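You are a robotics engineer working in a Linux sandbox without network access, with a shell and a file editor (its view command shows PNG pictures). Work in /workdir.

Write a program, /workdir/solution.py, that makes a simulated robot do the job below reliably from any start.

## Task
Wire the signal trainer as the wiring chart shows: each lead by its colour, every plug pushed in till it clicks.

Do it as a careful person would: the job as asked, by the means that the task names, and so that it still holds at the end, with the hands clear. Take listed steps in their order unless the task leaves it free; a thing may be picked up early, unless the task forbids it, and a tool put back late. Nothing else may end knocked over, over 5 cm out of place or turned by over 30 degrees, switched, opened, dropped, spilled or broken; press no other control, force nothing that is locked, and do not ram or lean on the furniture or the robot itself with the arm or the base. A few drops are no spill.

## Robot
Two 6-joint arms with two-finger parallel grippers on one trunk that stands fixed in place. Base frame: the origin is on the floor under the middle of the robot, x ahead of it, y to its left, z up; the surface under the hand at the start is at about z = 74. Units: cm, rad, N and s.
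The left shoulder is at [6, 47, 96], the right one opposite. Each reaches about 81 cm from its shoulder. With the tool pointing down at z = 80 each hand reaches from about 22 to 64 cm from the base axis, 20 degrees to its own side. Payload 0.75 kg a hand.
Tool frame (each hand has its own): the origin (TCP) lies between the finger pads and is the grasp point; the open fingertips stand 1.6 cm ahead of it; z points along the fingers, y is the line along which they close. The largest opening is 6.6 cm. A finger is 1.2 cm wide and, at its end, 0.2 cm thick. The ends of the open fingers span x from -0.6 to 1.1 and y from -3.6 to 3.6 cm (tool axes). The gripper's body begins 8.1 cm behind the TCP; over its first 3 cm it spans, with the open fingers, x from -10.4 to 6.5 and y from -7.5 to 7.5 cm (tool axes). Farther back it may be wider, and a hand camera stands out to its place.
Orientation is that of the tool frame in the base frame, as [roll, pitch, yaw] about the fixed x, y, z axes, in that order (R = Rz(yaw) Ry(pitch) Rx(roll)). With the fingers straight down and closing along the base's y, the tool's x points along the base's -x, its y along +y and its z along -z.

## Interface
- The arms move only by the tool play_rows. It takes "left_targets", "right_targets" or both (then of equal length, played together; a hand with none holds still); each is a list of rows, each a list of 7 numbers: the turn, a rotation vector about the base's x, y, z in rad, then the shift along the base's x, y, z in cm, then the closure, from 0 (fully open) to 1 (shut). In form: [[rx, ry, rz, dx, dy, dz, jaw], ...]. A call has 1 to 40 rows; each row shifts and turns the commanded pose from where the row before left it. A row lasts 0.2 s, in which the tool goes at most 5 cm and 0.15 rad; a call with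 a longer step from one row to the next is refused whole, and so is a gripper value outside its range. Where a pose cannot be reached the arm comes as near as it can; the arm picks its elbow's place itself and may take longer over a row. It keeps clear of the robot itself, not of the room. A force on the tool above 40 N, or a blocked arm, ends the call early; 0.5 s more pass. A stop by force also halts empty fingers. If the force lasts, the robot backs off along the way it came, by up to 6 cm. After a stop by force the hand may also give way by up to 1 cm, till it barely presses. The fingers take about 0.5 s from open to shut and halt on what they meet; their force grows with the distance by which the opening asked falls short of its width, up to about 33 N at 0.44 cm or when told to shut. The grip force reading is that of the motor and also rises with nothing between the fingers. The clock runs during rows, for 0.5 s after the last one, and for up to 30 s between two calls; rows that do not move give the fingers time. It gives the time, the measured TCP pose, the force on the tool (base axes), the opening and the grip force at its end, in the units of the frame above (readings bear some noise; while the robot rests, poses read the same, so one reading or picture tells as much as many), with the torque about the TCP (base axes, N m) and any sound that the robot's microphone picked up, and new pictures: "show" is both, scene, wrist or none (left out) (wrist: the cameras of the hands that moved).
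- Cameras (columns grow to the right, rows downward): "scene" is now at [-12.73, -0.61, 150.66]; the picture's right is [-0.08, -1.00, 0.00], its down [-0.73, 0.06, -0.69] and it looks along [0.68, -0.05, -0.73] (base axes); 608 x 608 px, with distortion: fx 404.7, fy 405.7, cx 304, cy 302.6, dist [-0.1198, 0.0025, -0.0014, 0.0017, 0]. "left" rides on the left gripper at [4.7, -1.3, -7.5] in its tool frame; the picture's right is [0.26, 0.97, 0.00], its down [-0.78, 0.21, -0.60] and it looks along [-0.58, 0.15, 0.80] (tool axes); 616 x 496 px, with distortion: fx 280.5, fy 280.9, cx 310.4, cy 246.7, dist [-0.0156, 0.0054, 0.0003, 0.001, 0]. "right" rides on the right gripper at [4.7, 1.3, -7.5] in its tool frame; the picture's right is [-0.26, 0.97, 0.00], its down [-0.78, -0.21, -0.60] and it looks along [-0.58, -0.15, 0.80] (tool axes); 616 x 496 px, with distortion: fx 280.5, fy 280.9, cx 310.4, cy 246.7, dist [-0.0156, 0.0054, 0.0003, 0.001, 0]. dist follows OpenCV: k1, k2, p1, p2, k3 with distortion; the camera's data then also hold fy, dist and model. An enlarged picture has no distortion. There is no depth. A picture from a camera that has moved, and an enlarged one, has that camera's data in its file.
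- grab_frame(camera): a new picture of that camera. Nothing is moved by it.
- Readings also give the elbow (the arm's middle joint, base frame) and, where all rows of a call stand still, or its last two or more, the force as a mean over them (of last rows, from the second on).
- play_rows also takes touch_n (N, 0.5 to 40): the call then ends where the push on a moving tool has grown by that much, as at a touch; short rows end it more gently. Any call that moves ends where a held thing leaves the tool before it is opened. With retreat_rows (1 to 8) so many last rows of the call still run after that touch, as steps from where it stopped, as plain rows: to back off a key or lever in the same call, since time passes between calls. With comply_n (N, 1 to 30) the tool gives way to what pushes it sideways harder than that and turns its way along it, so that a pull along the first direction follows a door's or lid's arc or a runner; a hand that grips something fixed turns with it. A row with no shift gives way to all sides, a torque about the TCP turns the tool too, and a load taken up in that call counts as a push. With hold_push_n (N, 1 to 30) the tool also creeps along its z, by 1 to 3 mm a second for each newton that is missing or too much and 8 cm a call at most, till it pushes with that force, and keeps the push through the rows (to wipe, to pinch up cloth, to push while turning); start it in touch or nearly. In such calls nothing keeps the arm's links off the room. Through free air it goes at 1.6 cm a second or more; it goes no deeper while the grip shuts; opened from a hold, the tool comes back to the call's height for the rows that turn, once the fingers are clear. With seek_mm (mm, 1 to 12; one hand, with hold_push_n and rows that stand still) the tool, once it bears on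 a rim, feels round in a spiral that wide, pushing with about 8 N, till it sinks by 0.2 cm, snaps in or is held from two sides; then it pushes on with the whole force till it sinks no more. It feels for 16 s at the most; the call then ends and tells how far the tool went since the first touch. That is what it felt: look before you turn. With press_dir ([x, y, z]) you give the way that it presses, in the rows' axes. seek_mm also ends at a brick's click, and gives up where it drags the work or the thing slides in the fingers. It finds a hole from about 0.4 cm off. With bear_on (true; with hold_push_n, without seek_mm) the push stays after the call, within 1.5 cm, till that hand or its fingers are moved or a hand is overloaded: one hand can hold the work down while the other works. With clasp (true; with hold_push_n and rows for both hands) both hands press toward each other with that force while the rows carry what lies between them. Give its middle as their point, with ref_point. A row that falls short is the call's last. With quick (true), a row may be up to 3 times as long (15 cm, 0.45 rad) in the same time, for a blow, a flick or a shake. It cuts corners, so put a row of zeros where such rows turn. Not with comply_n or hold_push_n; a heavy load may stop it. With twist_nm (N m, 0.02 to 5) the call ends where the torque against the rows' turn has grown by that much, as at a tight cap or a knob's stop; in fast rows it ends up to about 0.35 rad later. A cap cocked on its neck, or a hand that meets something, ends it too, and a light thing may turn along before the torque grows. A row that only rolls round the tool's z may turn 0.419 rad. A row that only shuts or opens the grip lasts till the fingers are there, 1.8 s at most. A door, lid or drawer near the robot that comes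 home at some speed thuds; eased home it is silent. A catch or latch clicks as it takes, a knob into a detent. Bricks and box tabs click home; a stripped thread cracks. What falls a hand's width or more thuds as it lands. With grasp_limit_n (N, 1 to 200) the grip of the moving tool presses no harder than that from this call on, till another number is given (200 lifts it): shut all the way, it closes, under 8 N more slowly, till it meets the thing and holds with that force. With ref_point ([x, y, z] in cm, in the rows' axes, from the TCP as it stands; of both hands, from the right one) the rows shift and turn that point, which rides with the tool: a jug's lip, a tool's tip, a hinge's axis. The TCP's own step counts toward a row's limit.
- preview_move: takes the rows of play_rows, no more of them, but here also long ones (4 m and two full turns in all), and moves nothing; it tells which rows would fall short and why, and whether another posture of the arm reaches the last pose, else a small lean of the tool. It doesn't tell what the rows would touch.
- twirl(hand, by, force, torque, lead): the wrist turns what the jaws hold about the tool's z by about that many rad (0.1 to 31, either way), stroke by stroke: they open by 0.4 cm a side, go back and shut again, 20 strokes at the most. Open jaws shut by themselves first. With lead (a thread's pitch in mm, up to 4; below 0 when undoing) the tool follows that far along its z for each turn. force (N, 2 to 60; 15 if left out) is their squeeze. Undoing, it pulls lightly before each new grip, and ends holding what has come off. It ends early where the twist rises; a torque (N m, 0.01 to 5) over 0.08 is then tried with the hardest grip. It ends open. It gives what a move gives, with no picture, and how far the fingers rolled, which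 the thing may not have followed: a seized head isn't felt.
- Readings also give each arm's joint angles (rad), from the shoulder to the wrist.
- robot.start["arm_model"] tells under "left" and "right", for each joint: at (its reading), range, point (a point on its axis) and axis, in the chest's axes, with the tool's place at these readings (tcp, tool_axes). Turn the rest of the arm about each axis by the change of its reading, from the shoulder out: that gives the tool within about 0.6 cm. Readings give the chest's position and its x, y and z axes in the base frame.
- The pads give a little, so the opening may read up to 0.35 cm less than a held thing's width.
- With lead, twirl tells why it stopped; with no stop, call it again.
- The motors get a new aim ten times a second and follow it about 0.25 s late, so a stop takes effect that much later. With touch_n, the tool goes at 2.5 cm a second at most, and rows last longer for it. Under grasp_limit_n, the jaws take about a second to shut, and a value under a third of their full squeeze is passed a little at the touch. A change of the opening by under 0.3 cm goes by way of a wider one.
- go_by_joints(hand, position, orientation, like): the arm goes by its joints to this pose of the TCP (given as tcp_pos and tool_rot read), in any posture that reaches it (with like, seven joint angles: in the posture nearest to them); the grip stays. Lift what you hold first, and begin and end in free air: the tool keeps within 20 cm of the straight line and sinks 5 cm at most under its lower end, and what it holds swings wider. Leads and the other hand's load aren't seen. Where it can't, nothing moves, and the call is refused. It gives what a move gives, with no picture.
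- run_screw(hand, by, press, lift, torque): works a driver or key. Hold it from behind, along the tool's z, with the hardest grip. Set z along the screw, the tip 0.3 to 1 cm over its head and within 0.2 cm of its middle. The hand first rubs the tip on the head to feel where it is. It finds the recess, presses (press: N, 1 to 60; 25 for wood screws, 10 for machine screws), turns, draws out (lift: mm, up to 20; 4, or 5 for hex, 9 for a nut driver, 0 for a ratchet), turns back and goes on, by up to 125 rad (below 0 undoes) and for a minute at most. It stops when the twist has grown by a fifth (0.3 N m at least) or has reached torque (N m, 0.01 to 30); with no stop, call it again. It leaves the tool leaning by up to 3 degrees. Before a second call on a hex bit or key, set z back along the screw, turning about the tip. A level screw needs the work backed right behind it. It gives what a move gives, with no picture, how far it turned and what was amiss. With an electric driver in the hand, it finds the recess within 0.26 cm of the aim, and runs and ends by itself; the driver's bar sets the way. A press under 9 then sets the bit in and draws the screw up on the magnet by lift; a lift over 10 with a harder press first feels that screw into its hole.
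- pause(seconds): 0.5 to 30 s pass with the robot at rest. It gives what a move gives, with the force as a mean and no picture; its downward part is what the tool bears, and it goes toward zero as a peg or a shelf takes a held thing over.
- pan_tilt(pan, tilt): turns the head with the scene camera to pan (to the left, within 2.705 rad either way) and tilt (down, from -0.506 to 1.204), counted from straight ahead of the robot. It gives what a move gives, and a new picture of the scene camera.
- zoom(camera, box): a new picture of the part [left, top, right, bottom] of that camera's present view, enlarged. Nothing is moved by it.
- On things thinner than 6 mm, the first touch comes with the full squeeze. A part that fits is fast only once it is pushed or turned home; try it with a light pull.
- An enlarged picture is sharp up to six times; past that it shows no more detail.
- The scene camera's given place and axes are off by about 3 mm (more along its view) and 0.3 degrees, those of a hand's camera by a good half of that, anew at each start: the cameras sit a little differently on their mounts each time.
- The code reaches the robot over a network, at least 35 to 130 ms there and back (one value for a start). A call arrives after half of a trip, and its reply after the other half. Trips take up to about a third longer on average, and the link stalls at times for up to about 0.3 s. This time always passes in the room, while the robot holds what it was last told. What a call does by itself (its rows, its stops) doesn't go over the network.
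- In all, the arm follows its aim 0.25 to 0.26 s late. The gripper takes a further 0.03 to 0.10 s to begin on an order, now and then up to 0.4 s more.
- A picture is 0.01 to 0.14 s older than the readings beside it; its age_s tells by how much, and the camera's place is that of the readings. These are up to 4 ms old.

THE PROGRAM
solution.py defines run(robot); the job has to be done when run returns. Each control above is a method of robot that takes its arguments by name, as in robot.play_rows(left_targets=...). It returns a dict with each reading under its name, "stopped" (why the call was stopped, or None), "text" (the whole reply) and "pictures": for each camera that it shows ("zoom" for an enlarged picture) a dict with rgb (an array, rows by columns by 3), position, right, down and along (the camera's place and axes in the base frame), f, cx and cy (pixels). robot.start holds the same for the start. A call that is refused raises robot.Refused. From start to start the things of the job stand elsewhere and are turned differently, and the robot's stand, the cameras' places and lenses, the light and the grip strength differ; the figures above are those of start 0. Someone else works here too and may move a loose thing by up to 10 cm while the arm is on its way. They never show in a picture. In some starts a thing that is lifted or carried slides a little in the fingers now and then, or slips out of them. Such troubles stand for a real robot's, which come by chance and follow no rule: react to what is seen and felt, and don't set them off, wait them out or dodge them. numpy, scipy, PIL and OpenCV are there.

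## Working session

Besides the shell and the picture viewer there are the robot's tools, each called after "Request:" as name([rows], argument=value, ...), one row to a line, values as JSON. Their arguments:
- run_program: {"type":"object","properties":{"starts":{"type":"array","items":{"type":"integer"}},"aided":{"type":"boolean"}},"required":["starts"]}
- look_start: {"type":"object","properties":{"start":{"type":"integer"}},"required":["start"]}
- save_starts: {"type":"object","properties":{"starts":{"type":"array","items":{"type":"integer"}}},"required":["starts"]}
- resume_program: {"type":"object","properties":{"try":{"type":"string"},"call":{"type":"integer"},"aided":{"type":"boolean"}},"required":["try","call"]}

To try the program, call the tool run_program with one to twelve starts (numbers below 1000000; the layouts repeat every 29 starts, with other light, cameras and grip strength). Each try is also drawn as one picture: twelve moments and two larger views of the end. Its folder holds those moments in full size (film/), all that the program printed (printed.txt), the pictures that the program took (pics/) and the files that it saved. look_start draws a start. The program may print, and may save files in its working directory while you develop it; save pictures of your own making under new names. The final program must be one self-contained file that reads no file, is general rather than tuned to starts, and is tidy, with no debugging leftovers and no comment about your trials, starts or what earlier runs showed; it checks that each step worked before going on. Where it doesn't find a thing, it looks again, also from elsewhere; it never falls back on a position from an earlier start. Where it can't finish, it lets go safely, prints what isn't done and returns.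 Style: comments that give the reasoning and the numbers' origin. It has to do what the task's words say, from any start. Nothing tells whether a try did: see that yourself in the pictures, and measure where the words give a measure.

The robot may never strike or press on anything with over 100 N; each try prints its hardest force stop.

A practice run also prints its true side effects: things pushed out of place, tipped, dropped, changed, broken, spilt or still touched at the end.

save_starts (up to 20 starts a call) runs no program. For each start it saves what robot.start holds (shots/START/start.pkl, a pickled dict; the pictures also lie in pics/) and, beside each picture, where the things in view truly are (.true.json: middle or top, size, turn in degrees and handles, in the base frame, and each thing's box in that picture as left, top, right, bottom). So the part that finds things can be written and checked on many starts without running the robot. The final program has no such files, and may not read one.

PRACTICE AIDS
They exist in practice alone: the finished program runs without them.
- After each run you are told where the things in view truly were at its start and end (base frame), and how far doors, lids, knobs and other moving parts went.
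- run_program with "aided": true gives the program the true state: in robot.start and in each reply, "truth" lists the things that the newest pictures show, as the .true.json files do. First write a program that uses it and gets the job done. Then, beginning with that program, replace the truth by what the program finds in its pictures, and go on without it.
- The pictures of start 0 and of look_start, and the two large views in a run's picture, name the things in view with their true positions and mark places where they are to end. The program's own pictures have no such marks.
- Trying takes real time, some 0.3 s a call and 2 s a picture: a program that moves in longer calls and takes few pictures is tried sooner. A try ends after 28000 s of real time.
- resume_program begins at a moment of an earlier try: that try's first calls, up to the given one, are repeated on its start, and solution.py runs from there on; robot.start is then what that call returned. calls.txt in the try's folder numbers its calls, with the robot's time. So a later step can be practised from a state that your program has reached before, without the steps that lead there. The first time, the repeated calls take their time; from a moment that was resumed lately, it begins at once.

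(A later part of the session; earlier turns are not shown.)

View /tmp/m0.png

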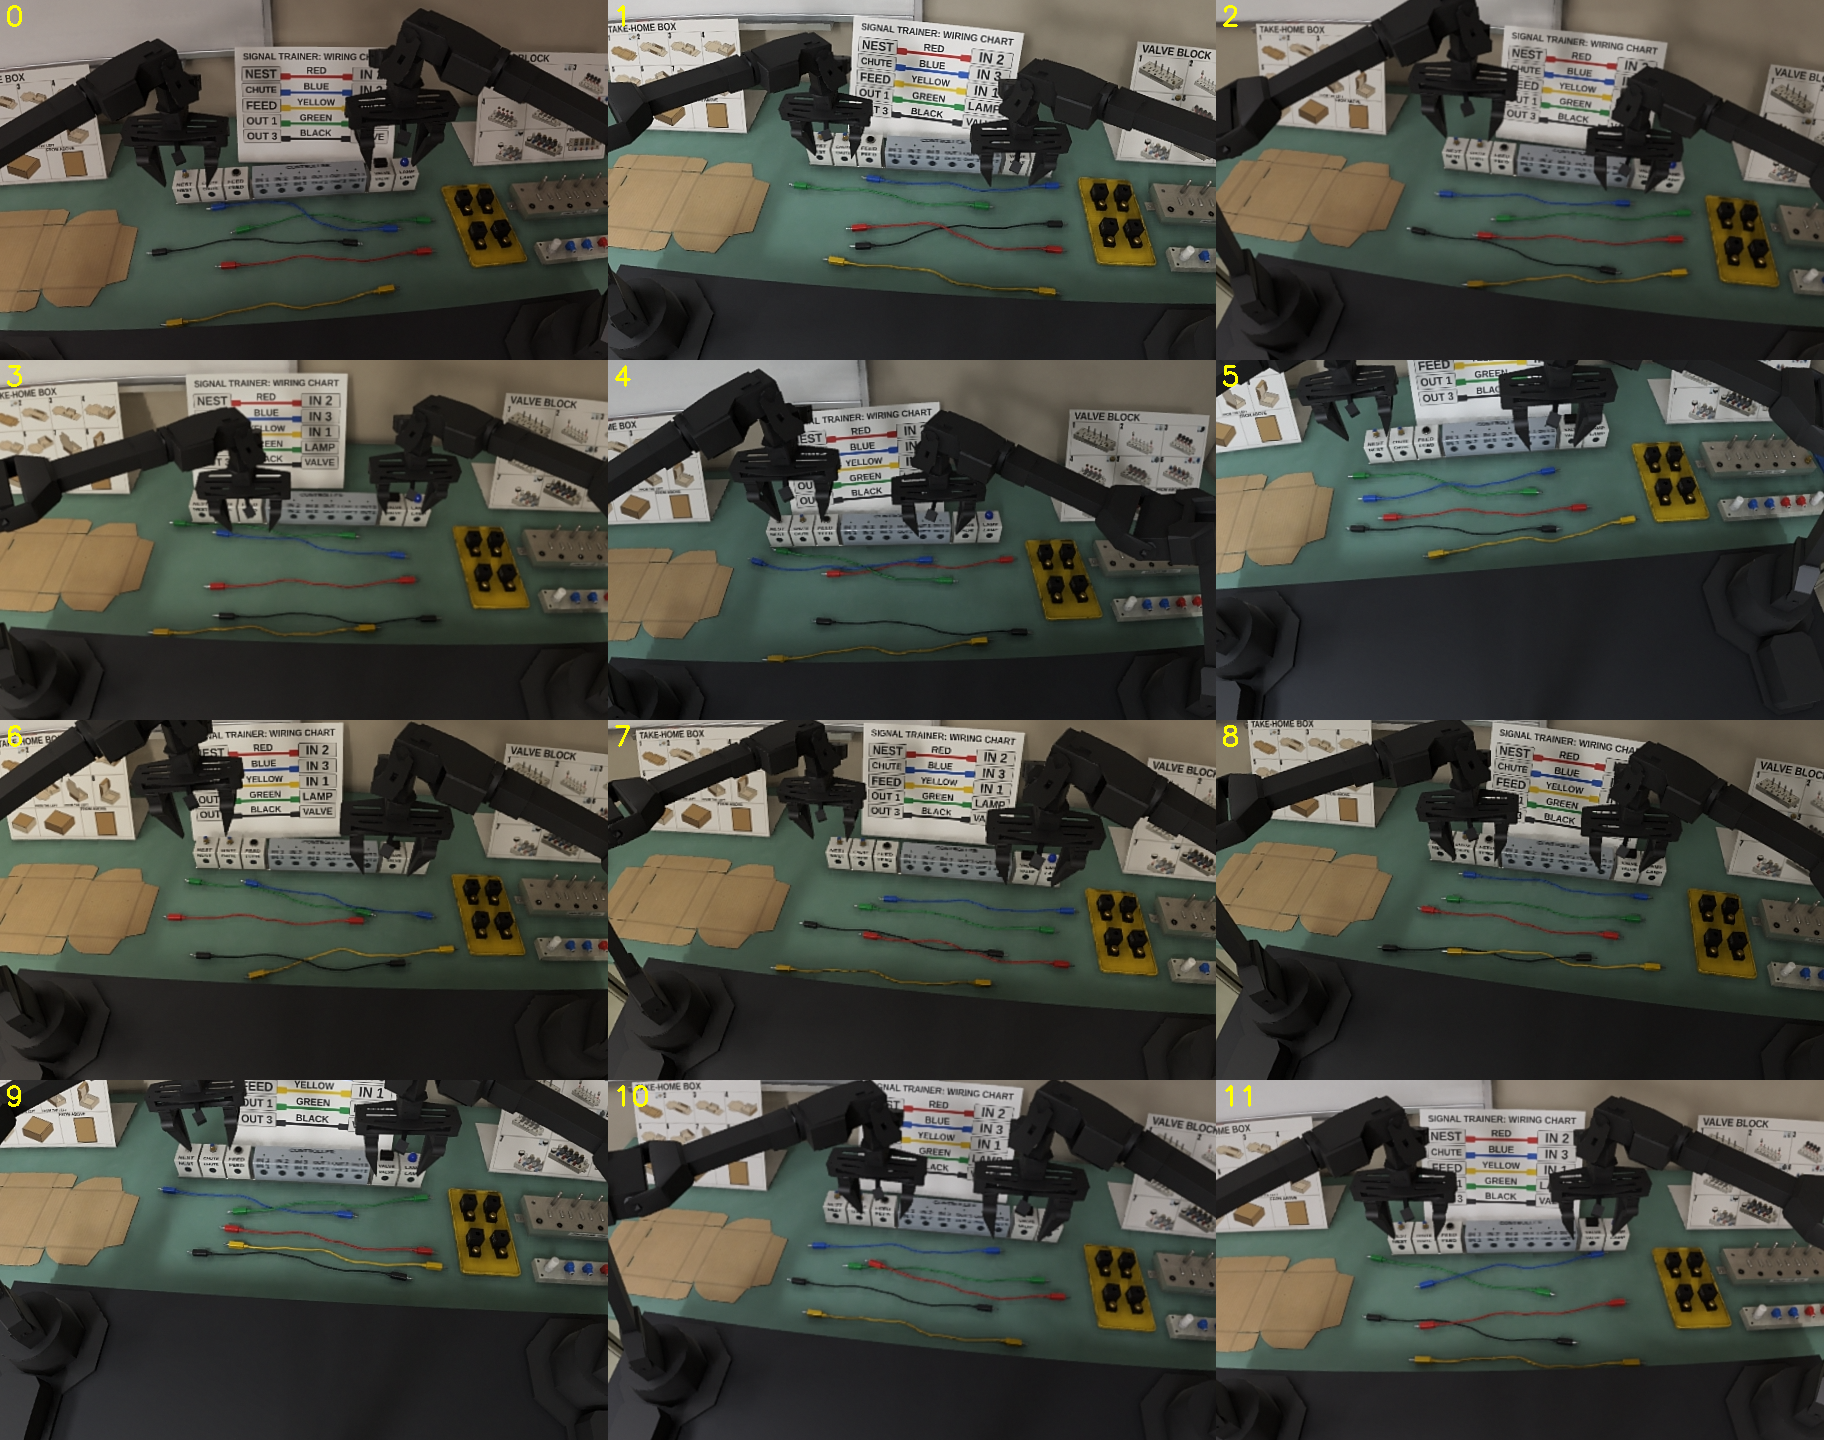

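View /tmp/m1.png

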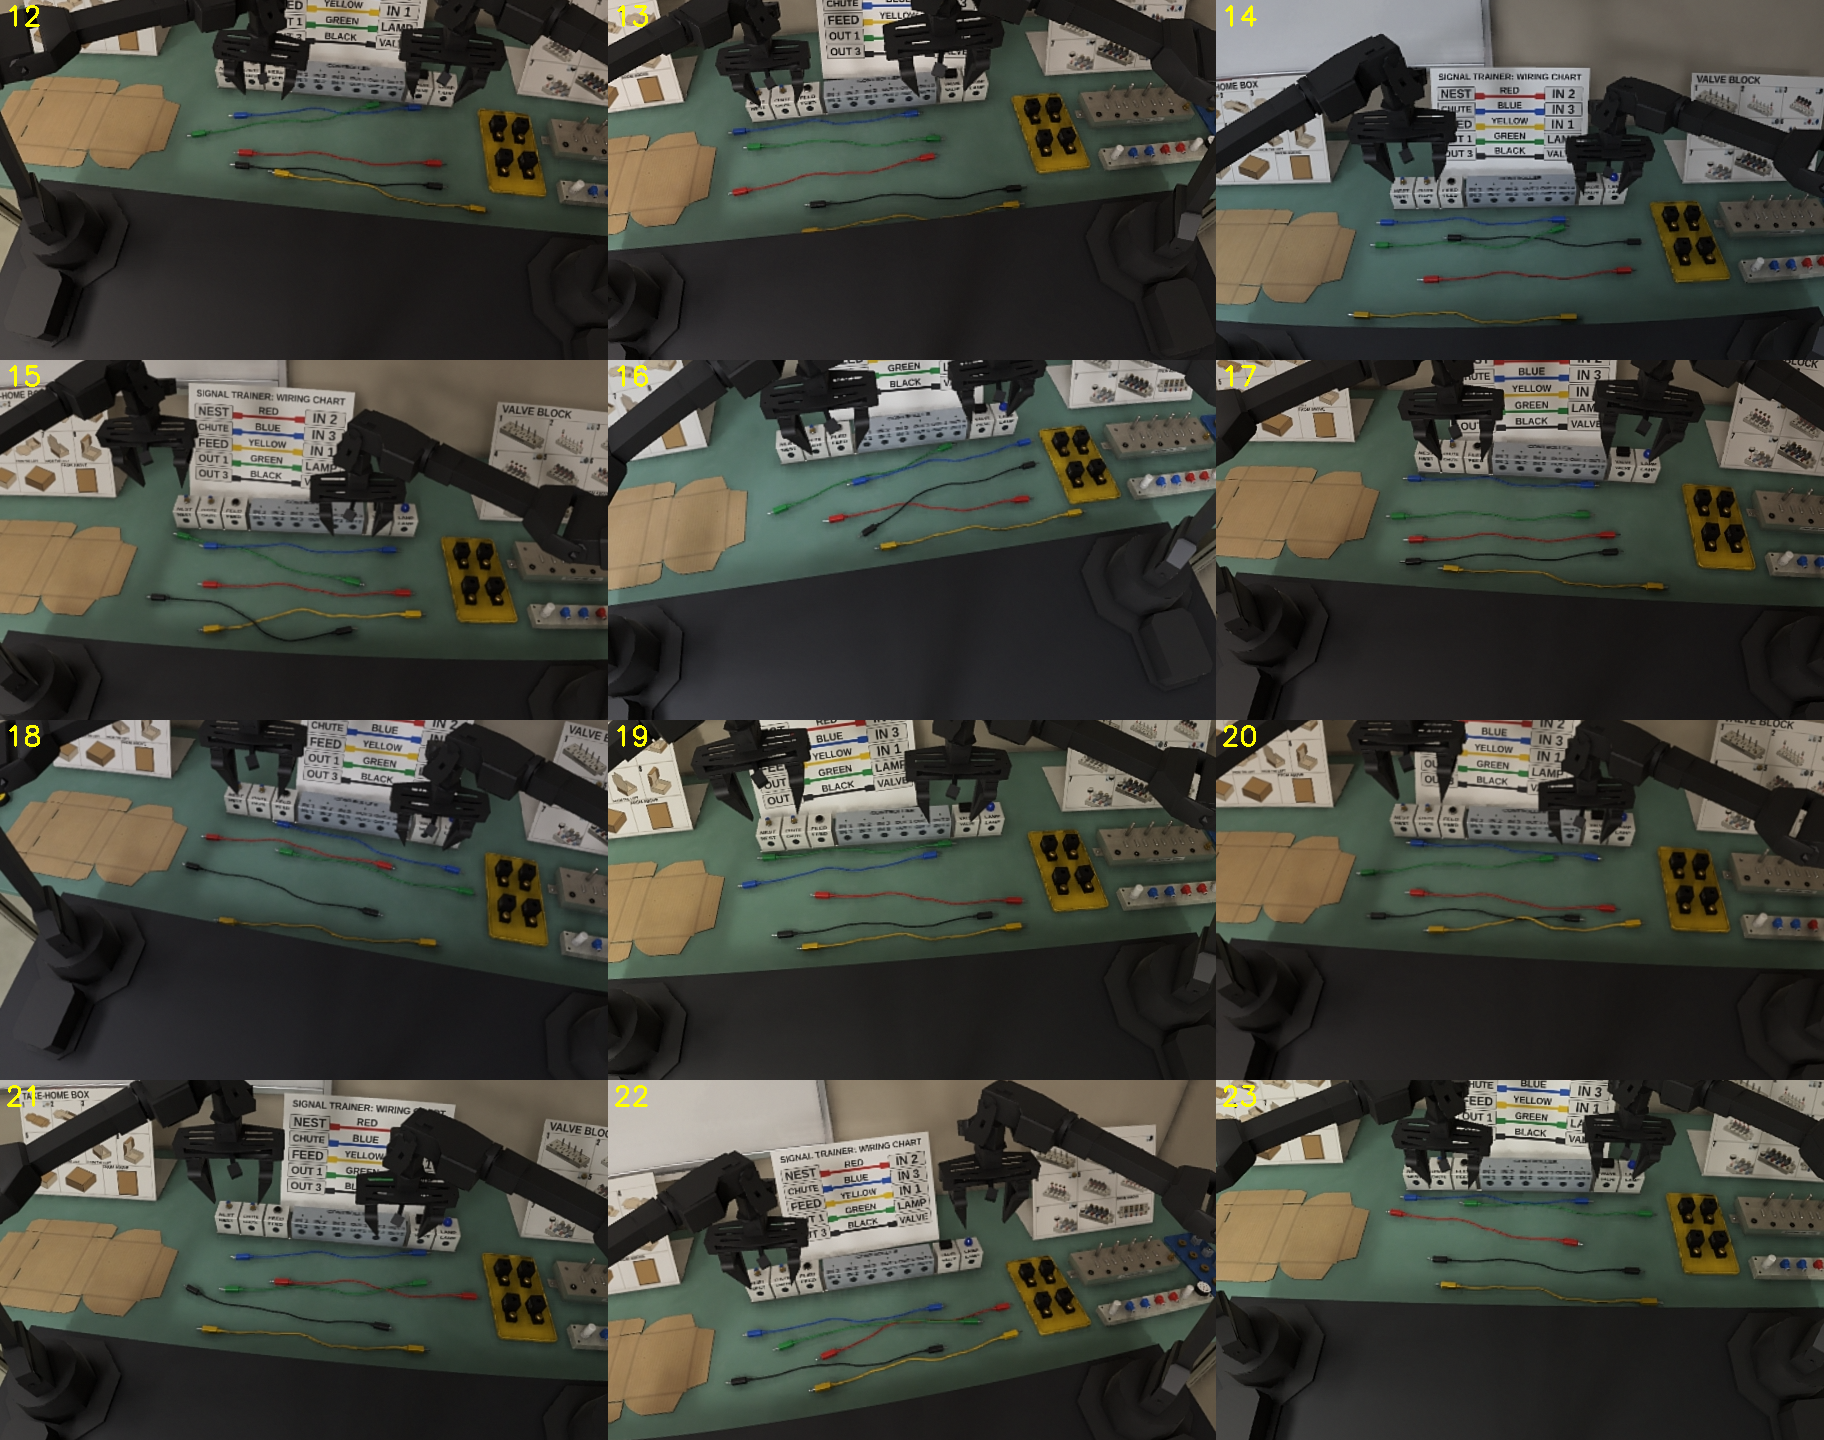

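View /tmp/m2.png

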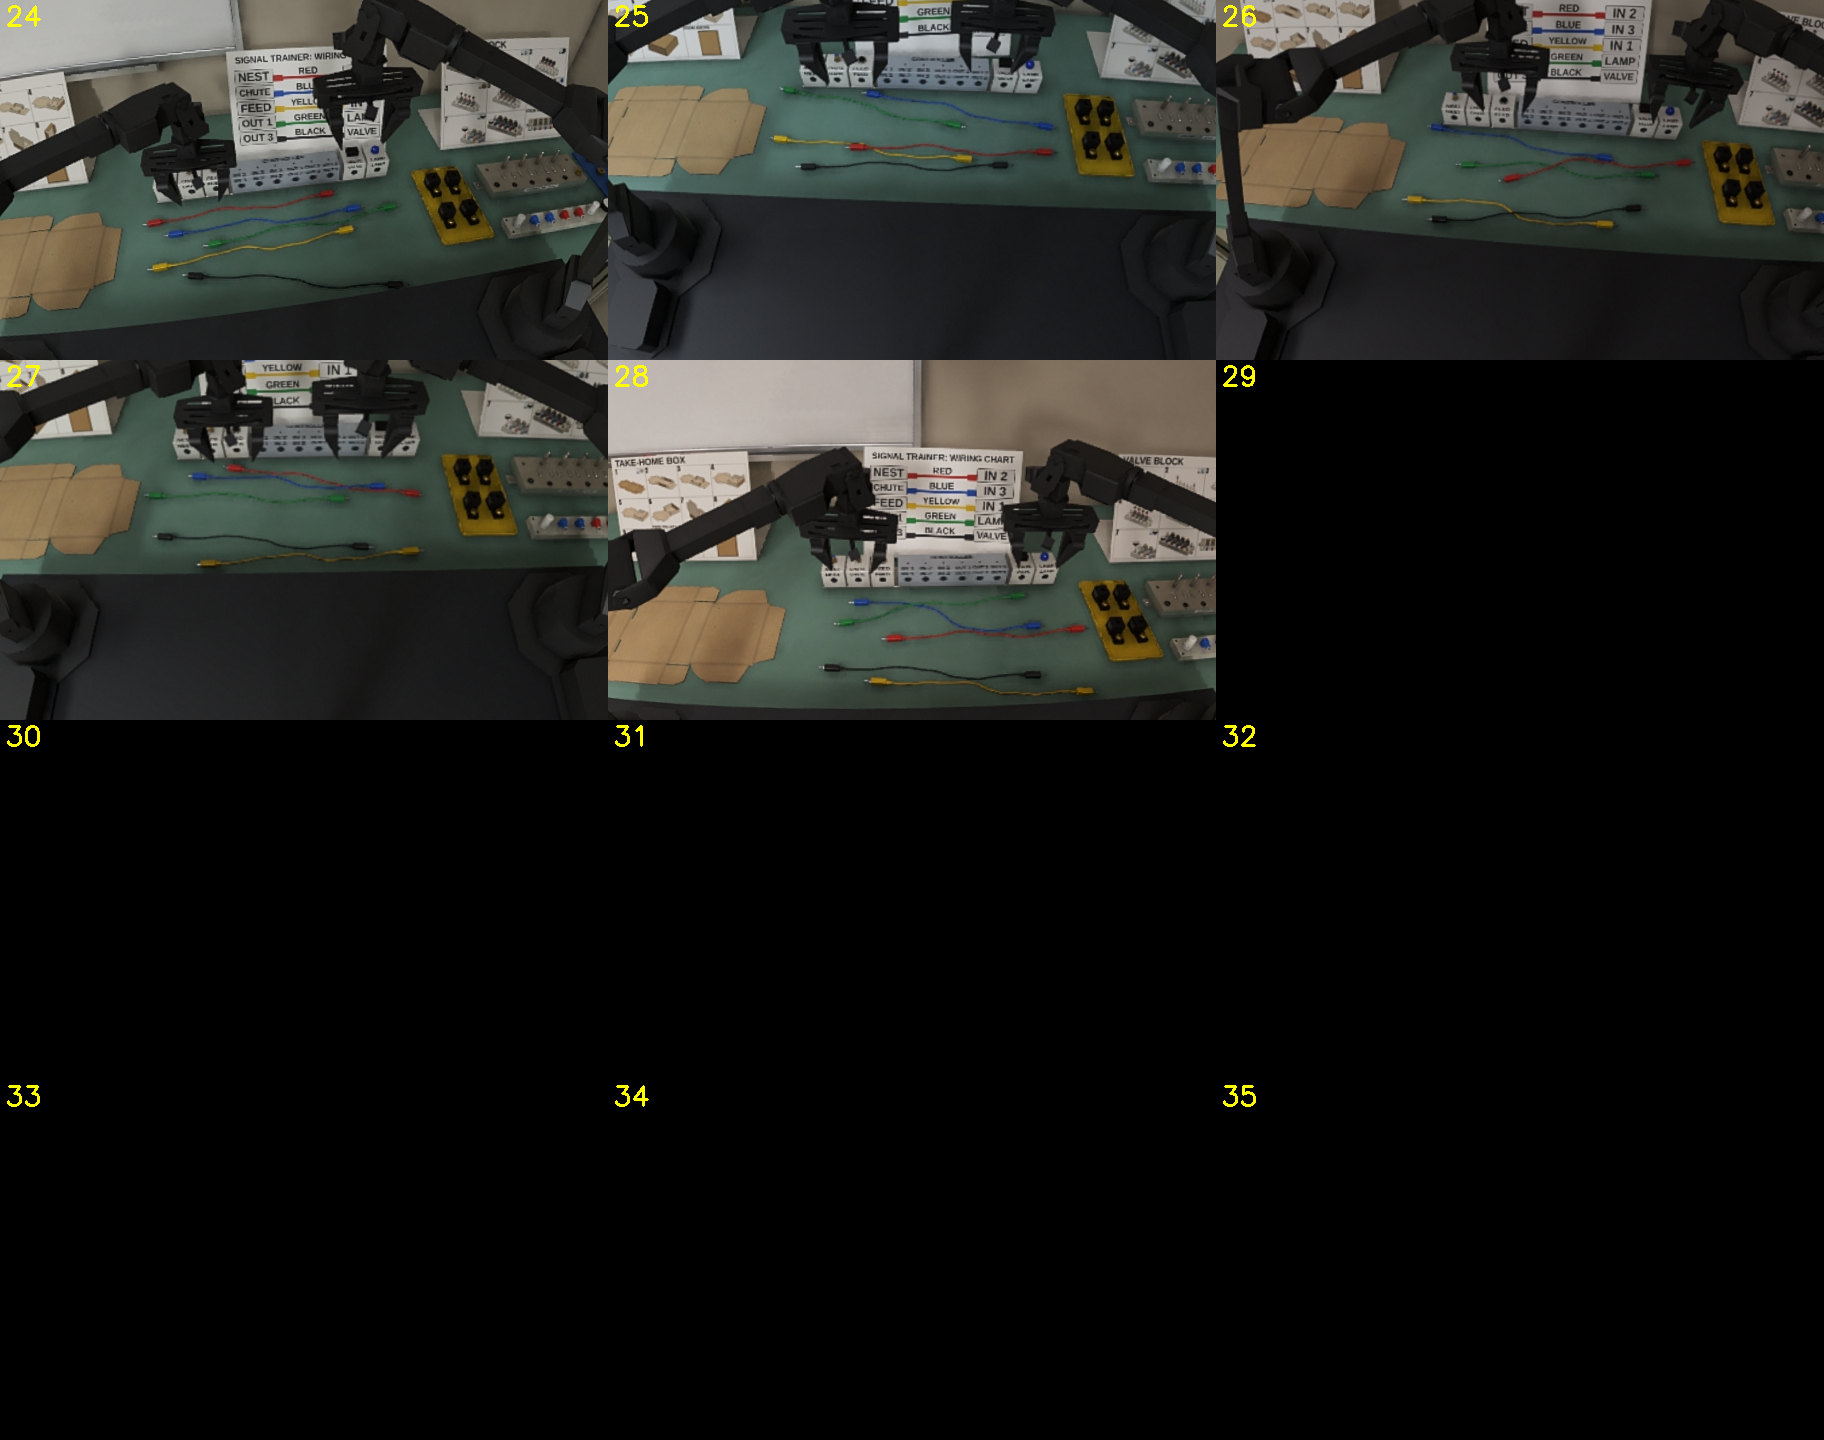

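```bash
cd /workdir; python3 -c "
import json,pickle
import numpy as np
names=set()
for i in range(29):
    T={}
    for c in ['scene','left','right']:
        for t in json.load(open(f'shots/{i}/pics/000_{c}.true.json'))['things']:
            names.add(t['name'])
            if 'plug' in t['name']: T[(t['name'][:-5],tuple(t['centre']))]=t
    s=pickle.load(open(f'shots/{i}/start.pkl','rb'))
    print(i,' '.join(f'{k[0][:3]}({k[1][0]:.0f},{k[1][1]:.0f},{k[1][2]:.1f})' for k in sorted(T)), s['head pan, tilt'], s['pictures']['scene']['position'], s['pictures']['scene']['f'], s['pictures']['left']['f'])
print(names)
"
```

```text
0 bla(39,-15,74.6) bla(40,28,74.6) blu(43,-25,74.6) blu(52,16,74.6) gre(44,-34,74.6) gre(45,10,74.6) red(36,13,74.6) red(36,-31,74.6) yel(23,23,74.6) yel(27,-21,74.6) [-0.077, 0.817] [-12.73  -0.61 150.66] 404.7 280.5
1 bla(32,14,74.6) bla(40,-28,74.6) blu(51,15,74.6) blu(52,-29,74.6) gre(44,-12,74.6) gre(47,32,74.6) red(34,-27,74.6) red(36,16,74.6) yel(24,-24,74.6) yel(28,20,74.6) [0.072, 0.871] [-13.01   0.56 150.22] 406.1 280.5
2 bla(30,-12,74.6) bla(34,32,74.6) blu(46,29,74.6) blu(49,-15,74.6) gre(40,13,74.6) gre(48,-30,74.6) red(35,17,74.6) red(40,-27,74.6) yel(23,16,74.6) yel(32,-27,74.6) [0.145, 0.862] [-13.02   1.12 150.29] 393.5 280.5
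3 bla(27,18,74.6) bla(28,-26,74.6) blu(45,-21,74.6) blu(50,23,74.6) gre(51,-9,74.6) gre(54,35,74.6) red(35,22,74.6) red(38,-22,74.6) yel(23,32,74.6) yel(25,-12,74.6) [0.023, 0.894] [-13.12   0.17 150.05] 393.0 280.5
4 bla(28,-24,74.6) bla(32,19,74.6) blu(49,-5,74.6) blu(49,39,74.6) gre(42,-9,74.6) gre(53,33,74.6) red(45,19,74.6) red(48,-25,74.6) yel(22,29,74.6) yel(26,-15,74.6) [-0.023, 0.841] [-12.84  -0.19 150.46] 387.1 280.5
5 bla(31,-12,74.6) bla(35,32,74.6) blu(43,30,74.6) blu(47,-14,74.6) gre(41,-8,74.6) gre(50,34,74.6) red(36,-19,74.6) red(37,25,74.6) yel(27,14,74.6) yel(32,-30,74.6) [-0.093, 1.056] [-14.12  -0.61 148.89] 390.3 280.5
6 bla(28,-19,74.6) bla(28,24,74.6) blu(41,-27,74.6) blu(49,16,74.6) gre(41,-12,74.6) gre(49,31,74.6) red(38,34,74.6) red(39,-10,74.6) yel(24,12,74.6) yel(32,-31,74.6) [0.037, 0.918] [-13.26   0.26 149.87] 386.4 280.5
7 bla(33,-13,74.7) bla(36,31,74.6) blu(46,13,74.6) blu(47,-31,74.6) gre(40,-25,74.6) gre(42,19,74.6) red(32,-27,74.6) red(34,16,74.7) yel(24,34,74.6) yel(25,-10,74.6) [0.11, 0.911] [-13.25   0.82 149.92] 387.3 280.5
8 bla(26,38,74.6) bla(31,-6,74.7) blu(50,-19,74.6) blu(50,25,74.6) gre(42,27,74.6) gre(43,-17,74.6) red(37,-12,74.6) red(38,32,74.6) yel(28,23,74.7) yel(30,-21,74.6) [0.155, 0.911] [-13.3    1.16 149.92] 388.6 280.5
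9 bla(29,-17,74.6) bla(32,26,74.6) blu(45,-6,74.6) blu(50,38,74.6) gre(44,19,74.7) gre(51,-24,74.6) red(36,-24,74.6) red(39,20,74.6) yel(32,-25,74.6) yel(34,19,74.6) [0.063, 1.028] [-13.92   0.41 149.08] 405.7 280.5
10 bla(33,-11,74.6) bla(35,33,74.6) blu(46,31,74.6) blu(50,-13,74.6) gre(41,21,74.7) gre(42,-23,74.6) red(38,-28,74.6) red(42,16,74.9) yel(25,-17,74.6) yel(27,27,74.6) [0.117, 0.918] [-13.29   0.86 149.87] 389.6 280.5
11 bla(28,-11,74.6) bla(35,32,74.6) blu(44,21,74.7) blu(53,-22,74.6) gre(41,-7,74.6) gre(53,35,74.6) red(33,20,74.7) red(38,-24,74.6) yel(23,-24,74.6) yel(24,20,74.6) [-0.028, 0.867] [-12.97  -0.22 150.25] 396.0 280.5
12 bla(30,-24,74.6) bla(31,20,74.6) blu(45,24,74.6) blu(53,-20,74.6) gre(39,33,74.6) gre(52,-9,74.7) red(34,20,74.6) red(36,-24,74.6) yel(26,-33,74.6) yel(30,11,74.6) [0.115, 1.049] [-14.1    0.77 148.94] 387.7 280.5
13 bla(27,-30,74.6) bla(28,14,74.6) blu(52,-10,74.6) blu(52,34,74.6) gre(43,-14,74.6) gre(46,30,74.6) red(34,32,74.6) red(38,-12,74.6) yel(22,16,74.6) yel(23,-28,74.6) [-0.12, 1.028] [-13.96  -0.82 149.09] 389.5 280.5
14 bla(42,-29,74.6) bla(45,15,74.6) blu(50,-12,74.6) blu(50,32,74.6) gre(43,32,74.6) gre(47,-11,74.7) red(33,19,74.6) red(34,-25,74.6) yel(23,-11,74.6) yel(24,33,74.6) [-0.024, 0.787] [-12.58  -0.21 150.89] 389.2 280.5
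15 bla(27,-6,74.6) bla(33,35,74.6) blu(48,26,74.7) blu(50,-18,74.6) gre(40,-8,74.6) gre(51,34,74.6) red(37,24,74.6) red(37,-20,74.6) yel(26,22,74.6) yel(32,-21,74.6) [0.049, 0.871] [-13.     0.38 150.23] 400.4 280.5
16 bla(31,2,74.6) bla(43,-40,74.6) blu(45,2,74.6) blu(51,-41,74.6) gre(40,22,74.6) gre(52,-21,74.6) red(34,-35,74.6) red(36,9,74.6) yel(26,-2,74.6) yel(28,-46,74.6) [-0.166, 1.065] [-14.25  -1.08 148.83] 388.1 280.5
17 bla(28,27,74.6) bla(33,-17,74.6) blu(52,32,74.6) blu(52,-12,74.6) gre(40,33,74.6) gre(43,-11,74.6) red(34,28,74.6) red(38,-16,74.6) yel(25,-26,74.6) yel(27,18,74.6) [0.068, 0.998] [-13.75   0.48 149.29] 395.0 280.5
18 bla(31,-5,74.6) bla(36,39,74.6) blu(47,-23,74.6) blu(53,21,74.6) gre(42,-26,74.6) gre(44,18,74.6) red(45,-6,74.6) red(45,37,74.6) yel(23,26,74.6) yel(26,-18,74.6) [0.202, 1.021] [-14.01   1.37 149.13] 388.8 280.5
19 bla(30,23,74.6) bla(31,-21,74.6) blu(44,33,74.6) blu(49,-10,74.6) gre(52,29,74.6) gre(52,-15,74.6) red(34,-28,74.6) red(40,16,74.6) yel(26,18,74.6) yel(28,-26,74.6) [-0.087, 0.99] [-13.7   -0.61 149.36] 397.6 280.5
20 bla(30,34,74.6) bla(32,-9,74.6) blu(50,-14,74.6) blu(52,30,74.6) gre(42,40,74.6) gre(49,-3,74.6) red(35,-17,74.6) red(37,27,74.6) yel(28,21,74.6) yel(32,-22,74.6) [0.054, 0.991] [-13.69   0.38 149.33] 395.6 280.5
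21 bla(31,-11,74.6) bla(36,33,74.6) blu(47,23,74.6) blu(53,-20,74.6) gre(37,24,74.6) gre(44,-20,74.7) red(40,13,74.6) red(41,-31,74.6) yel(26,26,74.6) yel(26,-18,74.6) [0.11, 0.894] [-13.16   0.83 150.05] 400.2 280.5
22 bla(32,-16,74.6) bla(32,28,74.6) blu(44,-19,74.6) blu(44,25,74.6) gre(38,-26,74.6) gre(40,17,74.6) red(35,8,74.6) red(40,-35,74.6) yel(28,10,74.6) yel(32,-34,74.6) [-0.202, 0.798] [-12.79  -1.63 150.8 ] 387.1 280.5
23 bla(31,-24,74.6) bla(33,20,74.6) blu(51,-14,74.6) blu(52,30,74.6) gre(47,-30,74.6) gre(50,14,74.6) red(38,-11,74.6) red(46,33,74.6) yel(23,-27,74.6) yel(26,17,74.6) [0.023, 1.009] [-13.79   0.15 149.21] 388.7 280.5
24 bla(23,-27,74.6) bla(32,16,74.6) blu(44,21,74.6) blu(45,-23,74.6) gre(40,12,74.6) gre(44,-32,74.6) red(48,27,74.6) red(50,-17,74.6) yel(35,24,74.6) yel(39,-20,74.6) [-0.154, 0.836] [-12.91  -1.21 150.5 ] 388.9 280.5
25 bla(30,26,74.6) bla(32,-18,74.6) blu(44,-30,74.6) blu(52,13,74.6) gre(43,-8,74.6) gre(53,35,74.6) red(36,15,74.6) red(36,-29,74.6) yel(34,-10,74.6) yel(37,34,74.6) [0.042, 1.061] [-14.12   0.26 148.87] 386.5 280.5
26 bla(26,22,74.6) bla(33,-22,74.6) blu(47,-16,74.6) blu(53,28,74.6) gre(42,18,74.6) gre(42,-26,74.6) red(38,7,74.7) red(47,-35,74.6) yel(28,-15,74.6) yel(31,29,74.6) [0.082, 0.97] [-13.58   0.59 149.48] 387.9 280.5
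27 bla(28,-13,74.6) bla(31,31,74.6) blu(44,-19,74.7) blu(48,25,74.6) gre(41,-9,74.6) gre(43,35,74.6) red(42,-27,74.6) red(51,16,74.6) yel(24,20,74.6) yel(27,-24,74.6) [-0.019, 1.045] [-1.4030e+01 -1.3000e-01  1.4897e+02] 389.5 280.5
28 bla(28,-28,74.6) bla(31,16,74.6) blu(41,-31,74.6) blu(49,11,74.6) gre(43,14,74.6) gre(50,-29,74.6) red(38,3,74.6) red(40,-41,74.6) yel(24,-38,74.6) yel(28,6,74.6) [-0.021, 0.744] [-12.39  -0.18 151.25] 389.4 280.5
{'green plug', 'red plug', 'flat card box lid flap', 'yellow plug', 'blue plug', 'yellow lead', 'black plug', 'blue lead', 'red lead', 'black lead', 'green lead', 'solenoid coil'}
```

```bash
cd /workdir; cat > solution.py <<'EOF'
import numpy as np, pickle
def run(robot):
    out=[]
    r=robot.play_rows(left_targets=[[0,0,0,0,3,0,0]]*7,right_targets=[[0,0,0,0,-3,0,0]]*7,show="both")
    print(r['text']); print(r.keys())
    for box in ([160,260,430,340],[165,270,265,340],[250,265,350,335],[330,260,430,330],[200,360,270,400],[230,160,400,290],[140,300,450,460]):
        z=robot.zoom(camera="scene",box=box)
        p=z['pictures']['zoom']
        print(z['text'],{k:(v if k!='rgb' else v.shape) for k,v in p.items()})
        out.append(p)
    z=robot.zoom(camera="left",box=[0,0,616,496]); print(z['text'],z['pictures']['zoom']['rgb'].shape)
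    z=robot.zoom(camera="left",box=[200,100,400,300]); print(z['text'],z['pictures']['zoom']['rgb'].shape)
    print(r.get('truth'))
    print([a for a in dir(robot) if not a.startswith('_')])
EOF
```

```text
(no output)
```

Request:
run_program(starts=[0], aided=true)

```text
start 0: the program ran to its end; ended at 3 s after 10 calls; force stops 0; side effects: none; picture: runs/003_start0/film.png
truly, at the start (base frame, cm): yellow lead middle [25.0, 0.9, 74.3]; yellow plug middle [22.6, 22.8, 74.6], turned -44.0 degrees; yellow plug middle [27.0, -21.0, 74.6], turned -46.0 degrees; black lead middle [41.3, 6.7, 74.3]; black plug middle [39.9, 28.5, 74.6], turned -33.0 degrees; black plug middle [39.4, -15.3, 74.6], turned -46.0 degrees; red lead middle [35.7, -9.4, 74.3]; red plug middle [35.5, 12.6, 74.6], turned -93.0 degrees; red plug middle [35.6, -31.4, 74.6], turned -51.0 degrees; green lead middle [46.6, -12.0, 74.3]; green plug middle [45.0, 9.6, 74.6], turned -81.0 degrees; green plug middle [44.3, -33.8, 74.6], turned -79.0 degrees; blue lead middle [48.7, -4.8, 74.4]; blue plug middle [52.3, 15.7, 74.6], turned -155.0 degrees; blue plug middle [42.6, -25.2, 74.6], turned -172.0 degrees; flat card box lid flap middle [40.5, 37.2, 74.1], turned to 0.0 degrees (shut 90.0, open 0.0)
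truly, at the end (base frame, cm): yellow lead middle [25.0, 0.9, 74.3]; yellow plug middle [22.6, 22.8, 74.6], turned -44.0 degrees; yellow plug middle [27.0, -21.0, 74.6], turned -46.0 degrees; black lead middle [41.3, 6.7, 74.3]; black plug middle [39.9, 28.5, 74.6], turned -33.0 degrees; black plug middle [39.4, -15.3, 74.6], turned -46.0 degrees; red lead middle [35.7, -9.4, 74.3]; red plug middle [35.5, 12.6, 74.6], turned -93.0 degrees; red plug middle [35.6, -31.4, 74.6], turned -51.0 degrees; green lead middle [46.6, -12.0, 74.3]; green plug middle [45.0, 9.6, 74.6], turned -81.0 degrees; green plug middle [44.3, -33.8, 74.6], turned -79.0 degrees; blue lead middle [48.7, -4.8, 74.4]; blue plug middle [52.3, 15.7, 74.6], turned -155.0 degrees; blue plug middle [42.6, -25.2, 74.6], turned -172.0 degrees; flat card box lid flap middle [40.5, 37.2, 74.1], turned to 0.0 degrees (shut 90.0, open 0.0)
truly, parts that move: flat card box lid flap turns from 90 (shut) to 0 (open) degrees: 0 at the start, 0 to 0 on the way, 0 at the end
)}
0.99 times; it has an f, cx and cy of its own (500, 616, 3)
2.49 times; it has an f, cx and cy of its own (500, 616, 3)
[{'name': 'yellow lead', 'centre': [25.0, 0.9, 74.3], 'corners': [[22.8, 20.1, 74.6], [26.8, -18.3, 74.6], [26.8, -18.3, 74.6], [22.8, 20.1, 74.6]], 'top_z': 74.6}, {'name': 'yellow plug', 'centre': [22.6, 22.8, 74.6], 'size': [1.3, 1.3, 5.8], 'yaw': -44.0, 'tilt': 90, 'foot_top_z': [74.0, 75.3]}, {'name': 'yellow plug', 'centre': [27.0, -21.0, 74.6], 'size': [1.3, 1.3, 5.8], 'yaw': -46.0, 'tilt': 90, 'foot_top_z': [74.0, 75.3]}, {'name': 'black lead', 'centre': [41.3, 6.7, 74.3], 'corners': [[40.2, 25.9, 74.6], [39.9, -12.6, 74.6], [39.9, -12.6, 74.6], [40.2, 25.9, 74.6]], 'top_z': 74.6}, {'name': 'black plug', 'centre':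 [39.9, 28.5, 74.6], 'size': [1.3, 1.3, 5.8], 'yaw': -33.0, 'tilt': 90, 'foot_top_z': [74.0, 75.3]}, {'name': 'black plug', 'centre': [39.4, -15.3, 74.6], 'size': [1.3, 1.3, 5.8], 'yaw': -46.0, 'tilt': 90, 'foot_top_z': [74.0, 75.3]}, {'name': 'red lead', 'centre': [35.7, -9.4, 74.3], 'corners': [[35.6, -28.7, 74.6], [35.6, -28.7, 74.6], [35.5, 9.9, 74.6], [35.5, 9.9, 74.6]], 'top_z': 74.6}, {'name': 'red plug', 'centre': [35.5, 12.6, 74.6], 'size': [1.3, 1.3, 5.8], 'yaw': -93.0, 'tilt': 90, 'foot_top_z': [74.0, 75.3]}, {'name': 'red plug', 'centre': [35.6, -31.4, 74.6], 'size': [1.3, 1.3, 5.8], 'yaw': -51.0, 'tilt': 90, 'foot_top_z': [74.0, 75.3]}, {'name': 'green lead', 'centre': [46.6, -12.0, 74.3], 'corners': [[44.7, -31.1, 74.6], [44.7, -31.1, 74.6], [45.5, 6.9, 74.6], [45.5, 6.9, 74.6]], 'top_z': 74.6}, {'name': 'green plug', 'centre': [45.0, 9.6, 74.6], 'size': [1.3, 1.3, 5.8], 'yaw': -81.0, 'tilt': 90, 'foot_top_z': [74.0, 75.3]}, {'name': 'green plug', 'centre': [44.3, -33.8, 74.6], 'size': [1.3, 1.3, 5.8], 'yaw': -79.0, 'tilt': 90, 'foot_top_z': [74.0, 75.3]}, {'name': 'blue lead', 'centre': [48.7, -4.8, 74.4], 'corners': [[42.8, -22.5, 74.6], [42.8, -22.5, 74.6], [52.7, 13.1, 74.6], [52.7, 13.1, 74.6]], 'top_z': 74.6}, {'name': 'blue plug', 'centre': [52.3, 15.7, 74.6], 'size': [1.3, 1.3, 5.8], 'yaw': -155.0, 'tilt': 90, 'foot_top_z': [74.0, 75.3]}, {'name': 'blue plug', 'centre': [42.6, -25.2, 74.6], 'size': [1.3, 1.3, 5.8], 'yaw': -172.0, 'tilt': 90, 'foot_top_z': [74.0, 75.3]}, {'name': 'flat card box lid flap', 'centre': [40.5, 37.2, 74.1], 'handles': [[40.5, 35.7, 74.1]], 'moves': 'turns', 'axis': [-1.0, 0.0, 0.0], 'pivot': [40.5, 39.4, 74.1], 'now': 0.0, 'shut_open': [90.0, 0.0]}]
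['Refused', 'start']
```

```bash
cd /workdir; ls -R runs/003_start0; head -c 4000 runs/003_start0/printed.txt; cat runs/003_start0/calls.txt; python3 -c "
import cv2,glob,numpy as np
fs=sorted(glob.glob('runs/003_start0/pics/*zoom*.png'))
ims=[cv2.imread(f) for f in fs]
print([i.shape for i in ims])
def pad(i):
    o=np.zeros((500,620,3),np.uint8); o[:min(500,i.shape[0]),:i.shape[1]]=i[:500]; return o
cv2.imwrite('/tmp/a.png',np.vstack([np.hstack([pad(i) for i in ims[0:3]]),np.hstack([pad(i) for i in ims[3:6]])]))
"
```

```text
runs/003_start0:
calls.txt
film
film.png
pics
printed.txt
solution.py

runs/003_start0/film:
00_0s.png
01_0s.png
02_0s.png
03_2s.png
04_2s.png
05_2s.png
06_2s.png
07_2s.png
08_2s.png
09_3s.png
10_3s.png
11_3s.png

runs/003_start0/pics:
000_left.json
000_left.png
000_right.json
000_right.png
000_scene.json
000_scene.png
001_left.json
001_left.png
001_right.json
001_right.png
001_scene.json
001_scene.png
002_zoom.json
002_zoom.png
003_zoom.json
003_zoom.png
004_zoom.json
004_zoom.png
005_zoom.json
005_zoom.png
006_zoom.json
006_zoom.png
007_zoom.json
007_zoom.png
008_zoom.json
008_zoom.png
009_zoom.json
009_zoom.png
010_zoom.json
010_zoom.png
time_s: 2.0
left_tcp_pos: [32.66, 34.75, 105.56]
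left_tool_rot: [3.135, -0.016, 3.141]
left_ft_force: [7.8, -3.4, 2.9]
left_wrist_torque: [0.05, 0.11, 0.02]
left_opening: 6.59
left_gripper_force: 0.1
left_joint angles: [0.431, -0.206, 0.0, 1.812, 0.0, 1.553, 0.429]
left_elbow: [5.83, 47.1, 126.72]
right_tcp_pos: [31.09, -38.32, 109.71]
right_tool_rot: [-3.14, -0.012, -3.14]
right_ft_force: [8.2, 3.0, 5.3]
right_wrist_torque: [0.04, -0.23, -0.03]
right_opening: 6.63
right_gripper_force: 0.1
right_joint angles: [0.332, -0.295, 0.0, 1.758, 0.003, 1.691, 0.33]
right_elbow: [3.02, -48.23, 126.4]
left joints allow a turn about the tool's z of: [3.491, -2.618]
right joints allow a turn about the tool's z of: [2.618, -3.316]
chest position: [0.0, -0.02, 95.99]
chest axes: [[1.0, 0.0, 0.0], [0.0, 1.0, 0.0], [0.0, 0.0, 1.0]]
head pan, tilt: [-0.077, 0.817]
dict_keys(['stopped', 'text', 'time_s', 'left_tcp_pos', 'left_tool_rot', 'left_ft_force', 'left_wrist_torque', 'left_opening', 'left_gripper_force', 'left_joint angles', 'left_elbow', 'right_tcp_pos', 'right_tool_rot', 'right_ft_force', 'right_wrist_torque', 'right_opening', 'right_gripper_force', 'right_joint angles', 'right_elbow', "left joints allow a turn about the tool's z of", "right joints allow a turn about the tool's z of", 'chest position', 'chest axes', 'head pan, tilt', 'truth', 'pictures'])
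2.22 times; it has an f, cx and cy of its own {'position': array([-12.73,  -0.61, 150.66]), 'right': array([-0.0765, -0.9971,  0.    ]), 'down': array([-0.7263,  0.0557, -0.6851]), 'along': array([ 0.6831, -0.0524, -0.7285]), 'f': 897.4, 'cx': 325.3, 'cy': 309.5, 'age_s': 0.027, 'rgb': (608, 608, 3)}
5.93 times; it has an f, cx and cy of its own {'position': array([-12.73,  -0.61, 150.66]), 'right': array([-0.0765, -0.9971,  0.    ]), 'down': array([-0.7263,  0.0558, -0.6851]), 'along': array([ 0.6831, -0.0524, -0.7285]), 'f': 2399.8, 'cx': 839.3, 'cy': 288.9, 'age_s': 0.026, 'rgb': (608, 608, 3)}
6.06 times; it has an f, cx and cy of its own {'position': array([-12.73,  -0.61, 150.66]), 'right': array([-0.0765, -0.9971,  0.    ]), 'down': array([-0.7263,  0.0557, -0.6851]), 'along': array([ 0.6831, -0.0524, -0.7285]), 'f': 2454.5, 'cx': 328.5, 'cy': 319.7, 'age_s': 0.026, 'rgb': (608, 608, 3)}
6.00 times; it has an f, cx and cy of its own {'position': array([-12.73,  -0.61, 150.66]), 'right': array([-0.0765, -0.9971,  0.    ]), 'down': array([-0.7263,  0.0558, -0.6851]), 'along': array([ 0.6831, -0.0524, -0.7285]), 'f': 2426.9, 'cx': -156.3, 'cy': 349.7, 'age_s': 0.025, 'rgb': (608, 608, 3)}
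8.48 times; it has an f, cx and cy of its own {'position': array([-12.73,  -0.61, 150.66]), 'right': array([-0.0765, -0.9971,  0.    ]), 'down': array([-0.7263,  0.0557, -0.6851]), 'along': array([ 0.6831, -0.0524, -0.7285]), 'f': 3431.3, 'cx': 897.4, 'cy': -359.1, 'age_s': 0.025, 'rgb': (608, 608, 3)}
3.51 times; it has an f, cx and cy of its own {'position': array([-12.73,  -0.61, 150.66]), 'right': array([-0.0765, -0.9971,  0.    ]), 'down': array([-0.7263,  0.0557, -0.6851]), 'along': array([ 0.6831, -0.0524, -0.7285]), 'f': 1419.0, 'cx': 264.8, 'cy': 580.2, 'age_s': 0.025, 'rgb': (608, 608, 3)}
1.88 times; it has an f, cx and cy of its own {'position': array([-12.73,  -0.61, 150.66]), 'right': array([-0.0765, -0.9971,  0.    ]), 'down': array([-0.7263,  0.0557, -0.6851]), 'along': array([ 0.6831, -0.0524, -0.7285]), 'f': 761.9, 'cx': 323.3, 'cy': 151.6, 'age_s': 0.034, 'rgb': (608, 608, 3)}
0.99 times; it has an f, cx and cy of its own (500, 616, 3)
2.49 times; it has an f, cx and cy of its own (500, 616, 3)
[{'name': 'yellow lead', 'centre': [25.0, 0.9, 74.3], 'corners': [[22.8, 20.1, 74.6], [26.8, -18.3, 74.6], [26.8, -18.3, 74.6], [22.8, 20.1, 74.6]], 'top_z': 74.6}, {'name': 'yellow plug', 'centre': [22.6, 22.8, 74.6], 'size': [1.3, 1.3, 5.8], 'yaw': -44.0, 'tilt': 90, 'foot_top_z': [74.0, 75.3]}, {'name': 'yellow plug', 'centre': [27.0, -21.0, 74.6], 'size': [1.3, 1.3, 5.8], 'yaw': -46.01 2.0 s play_rows
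2 2.2 s zoom
3 2.3 s zoom
4 2.4 s zoom
5 2.5 s zoom
6 2.6 s zoom
7 2.7 s zoom
8 2.8 s zoom
9 2.9 s zoom
10 3.0 s zoom
[(608, 608, 3), (608, 608, 3), (608, 608, 3), (608, 608, 3), (608, 608, 3), (608, 608, 3), (608, 608, 3), (500, 616, 3), (500, 616, 3)]
```

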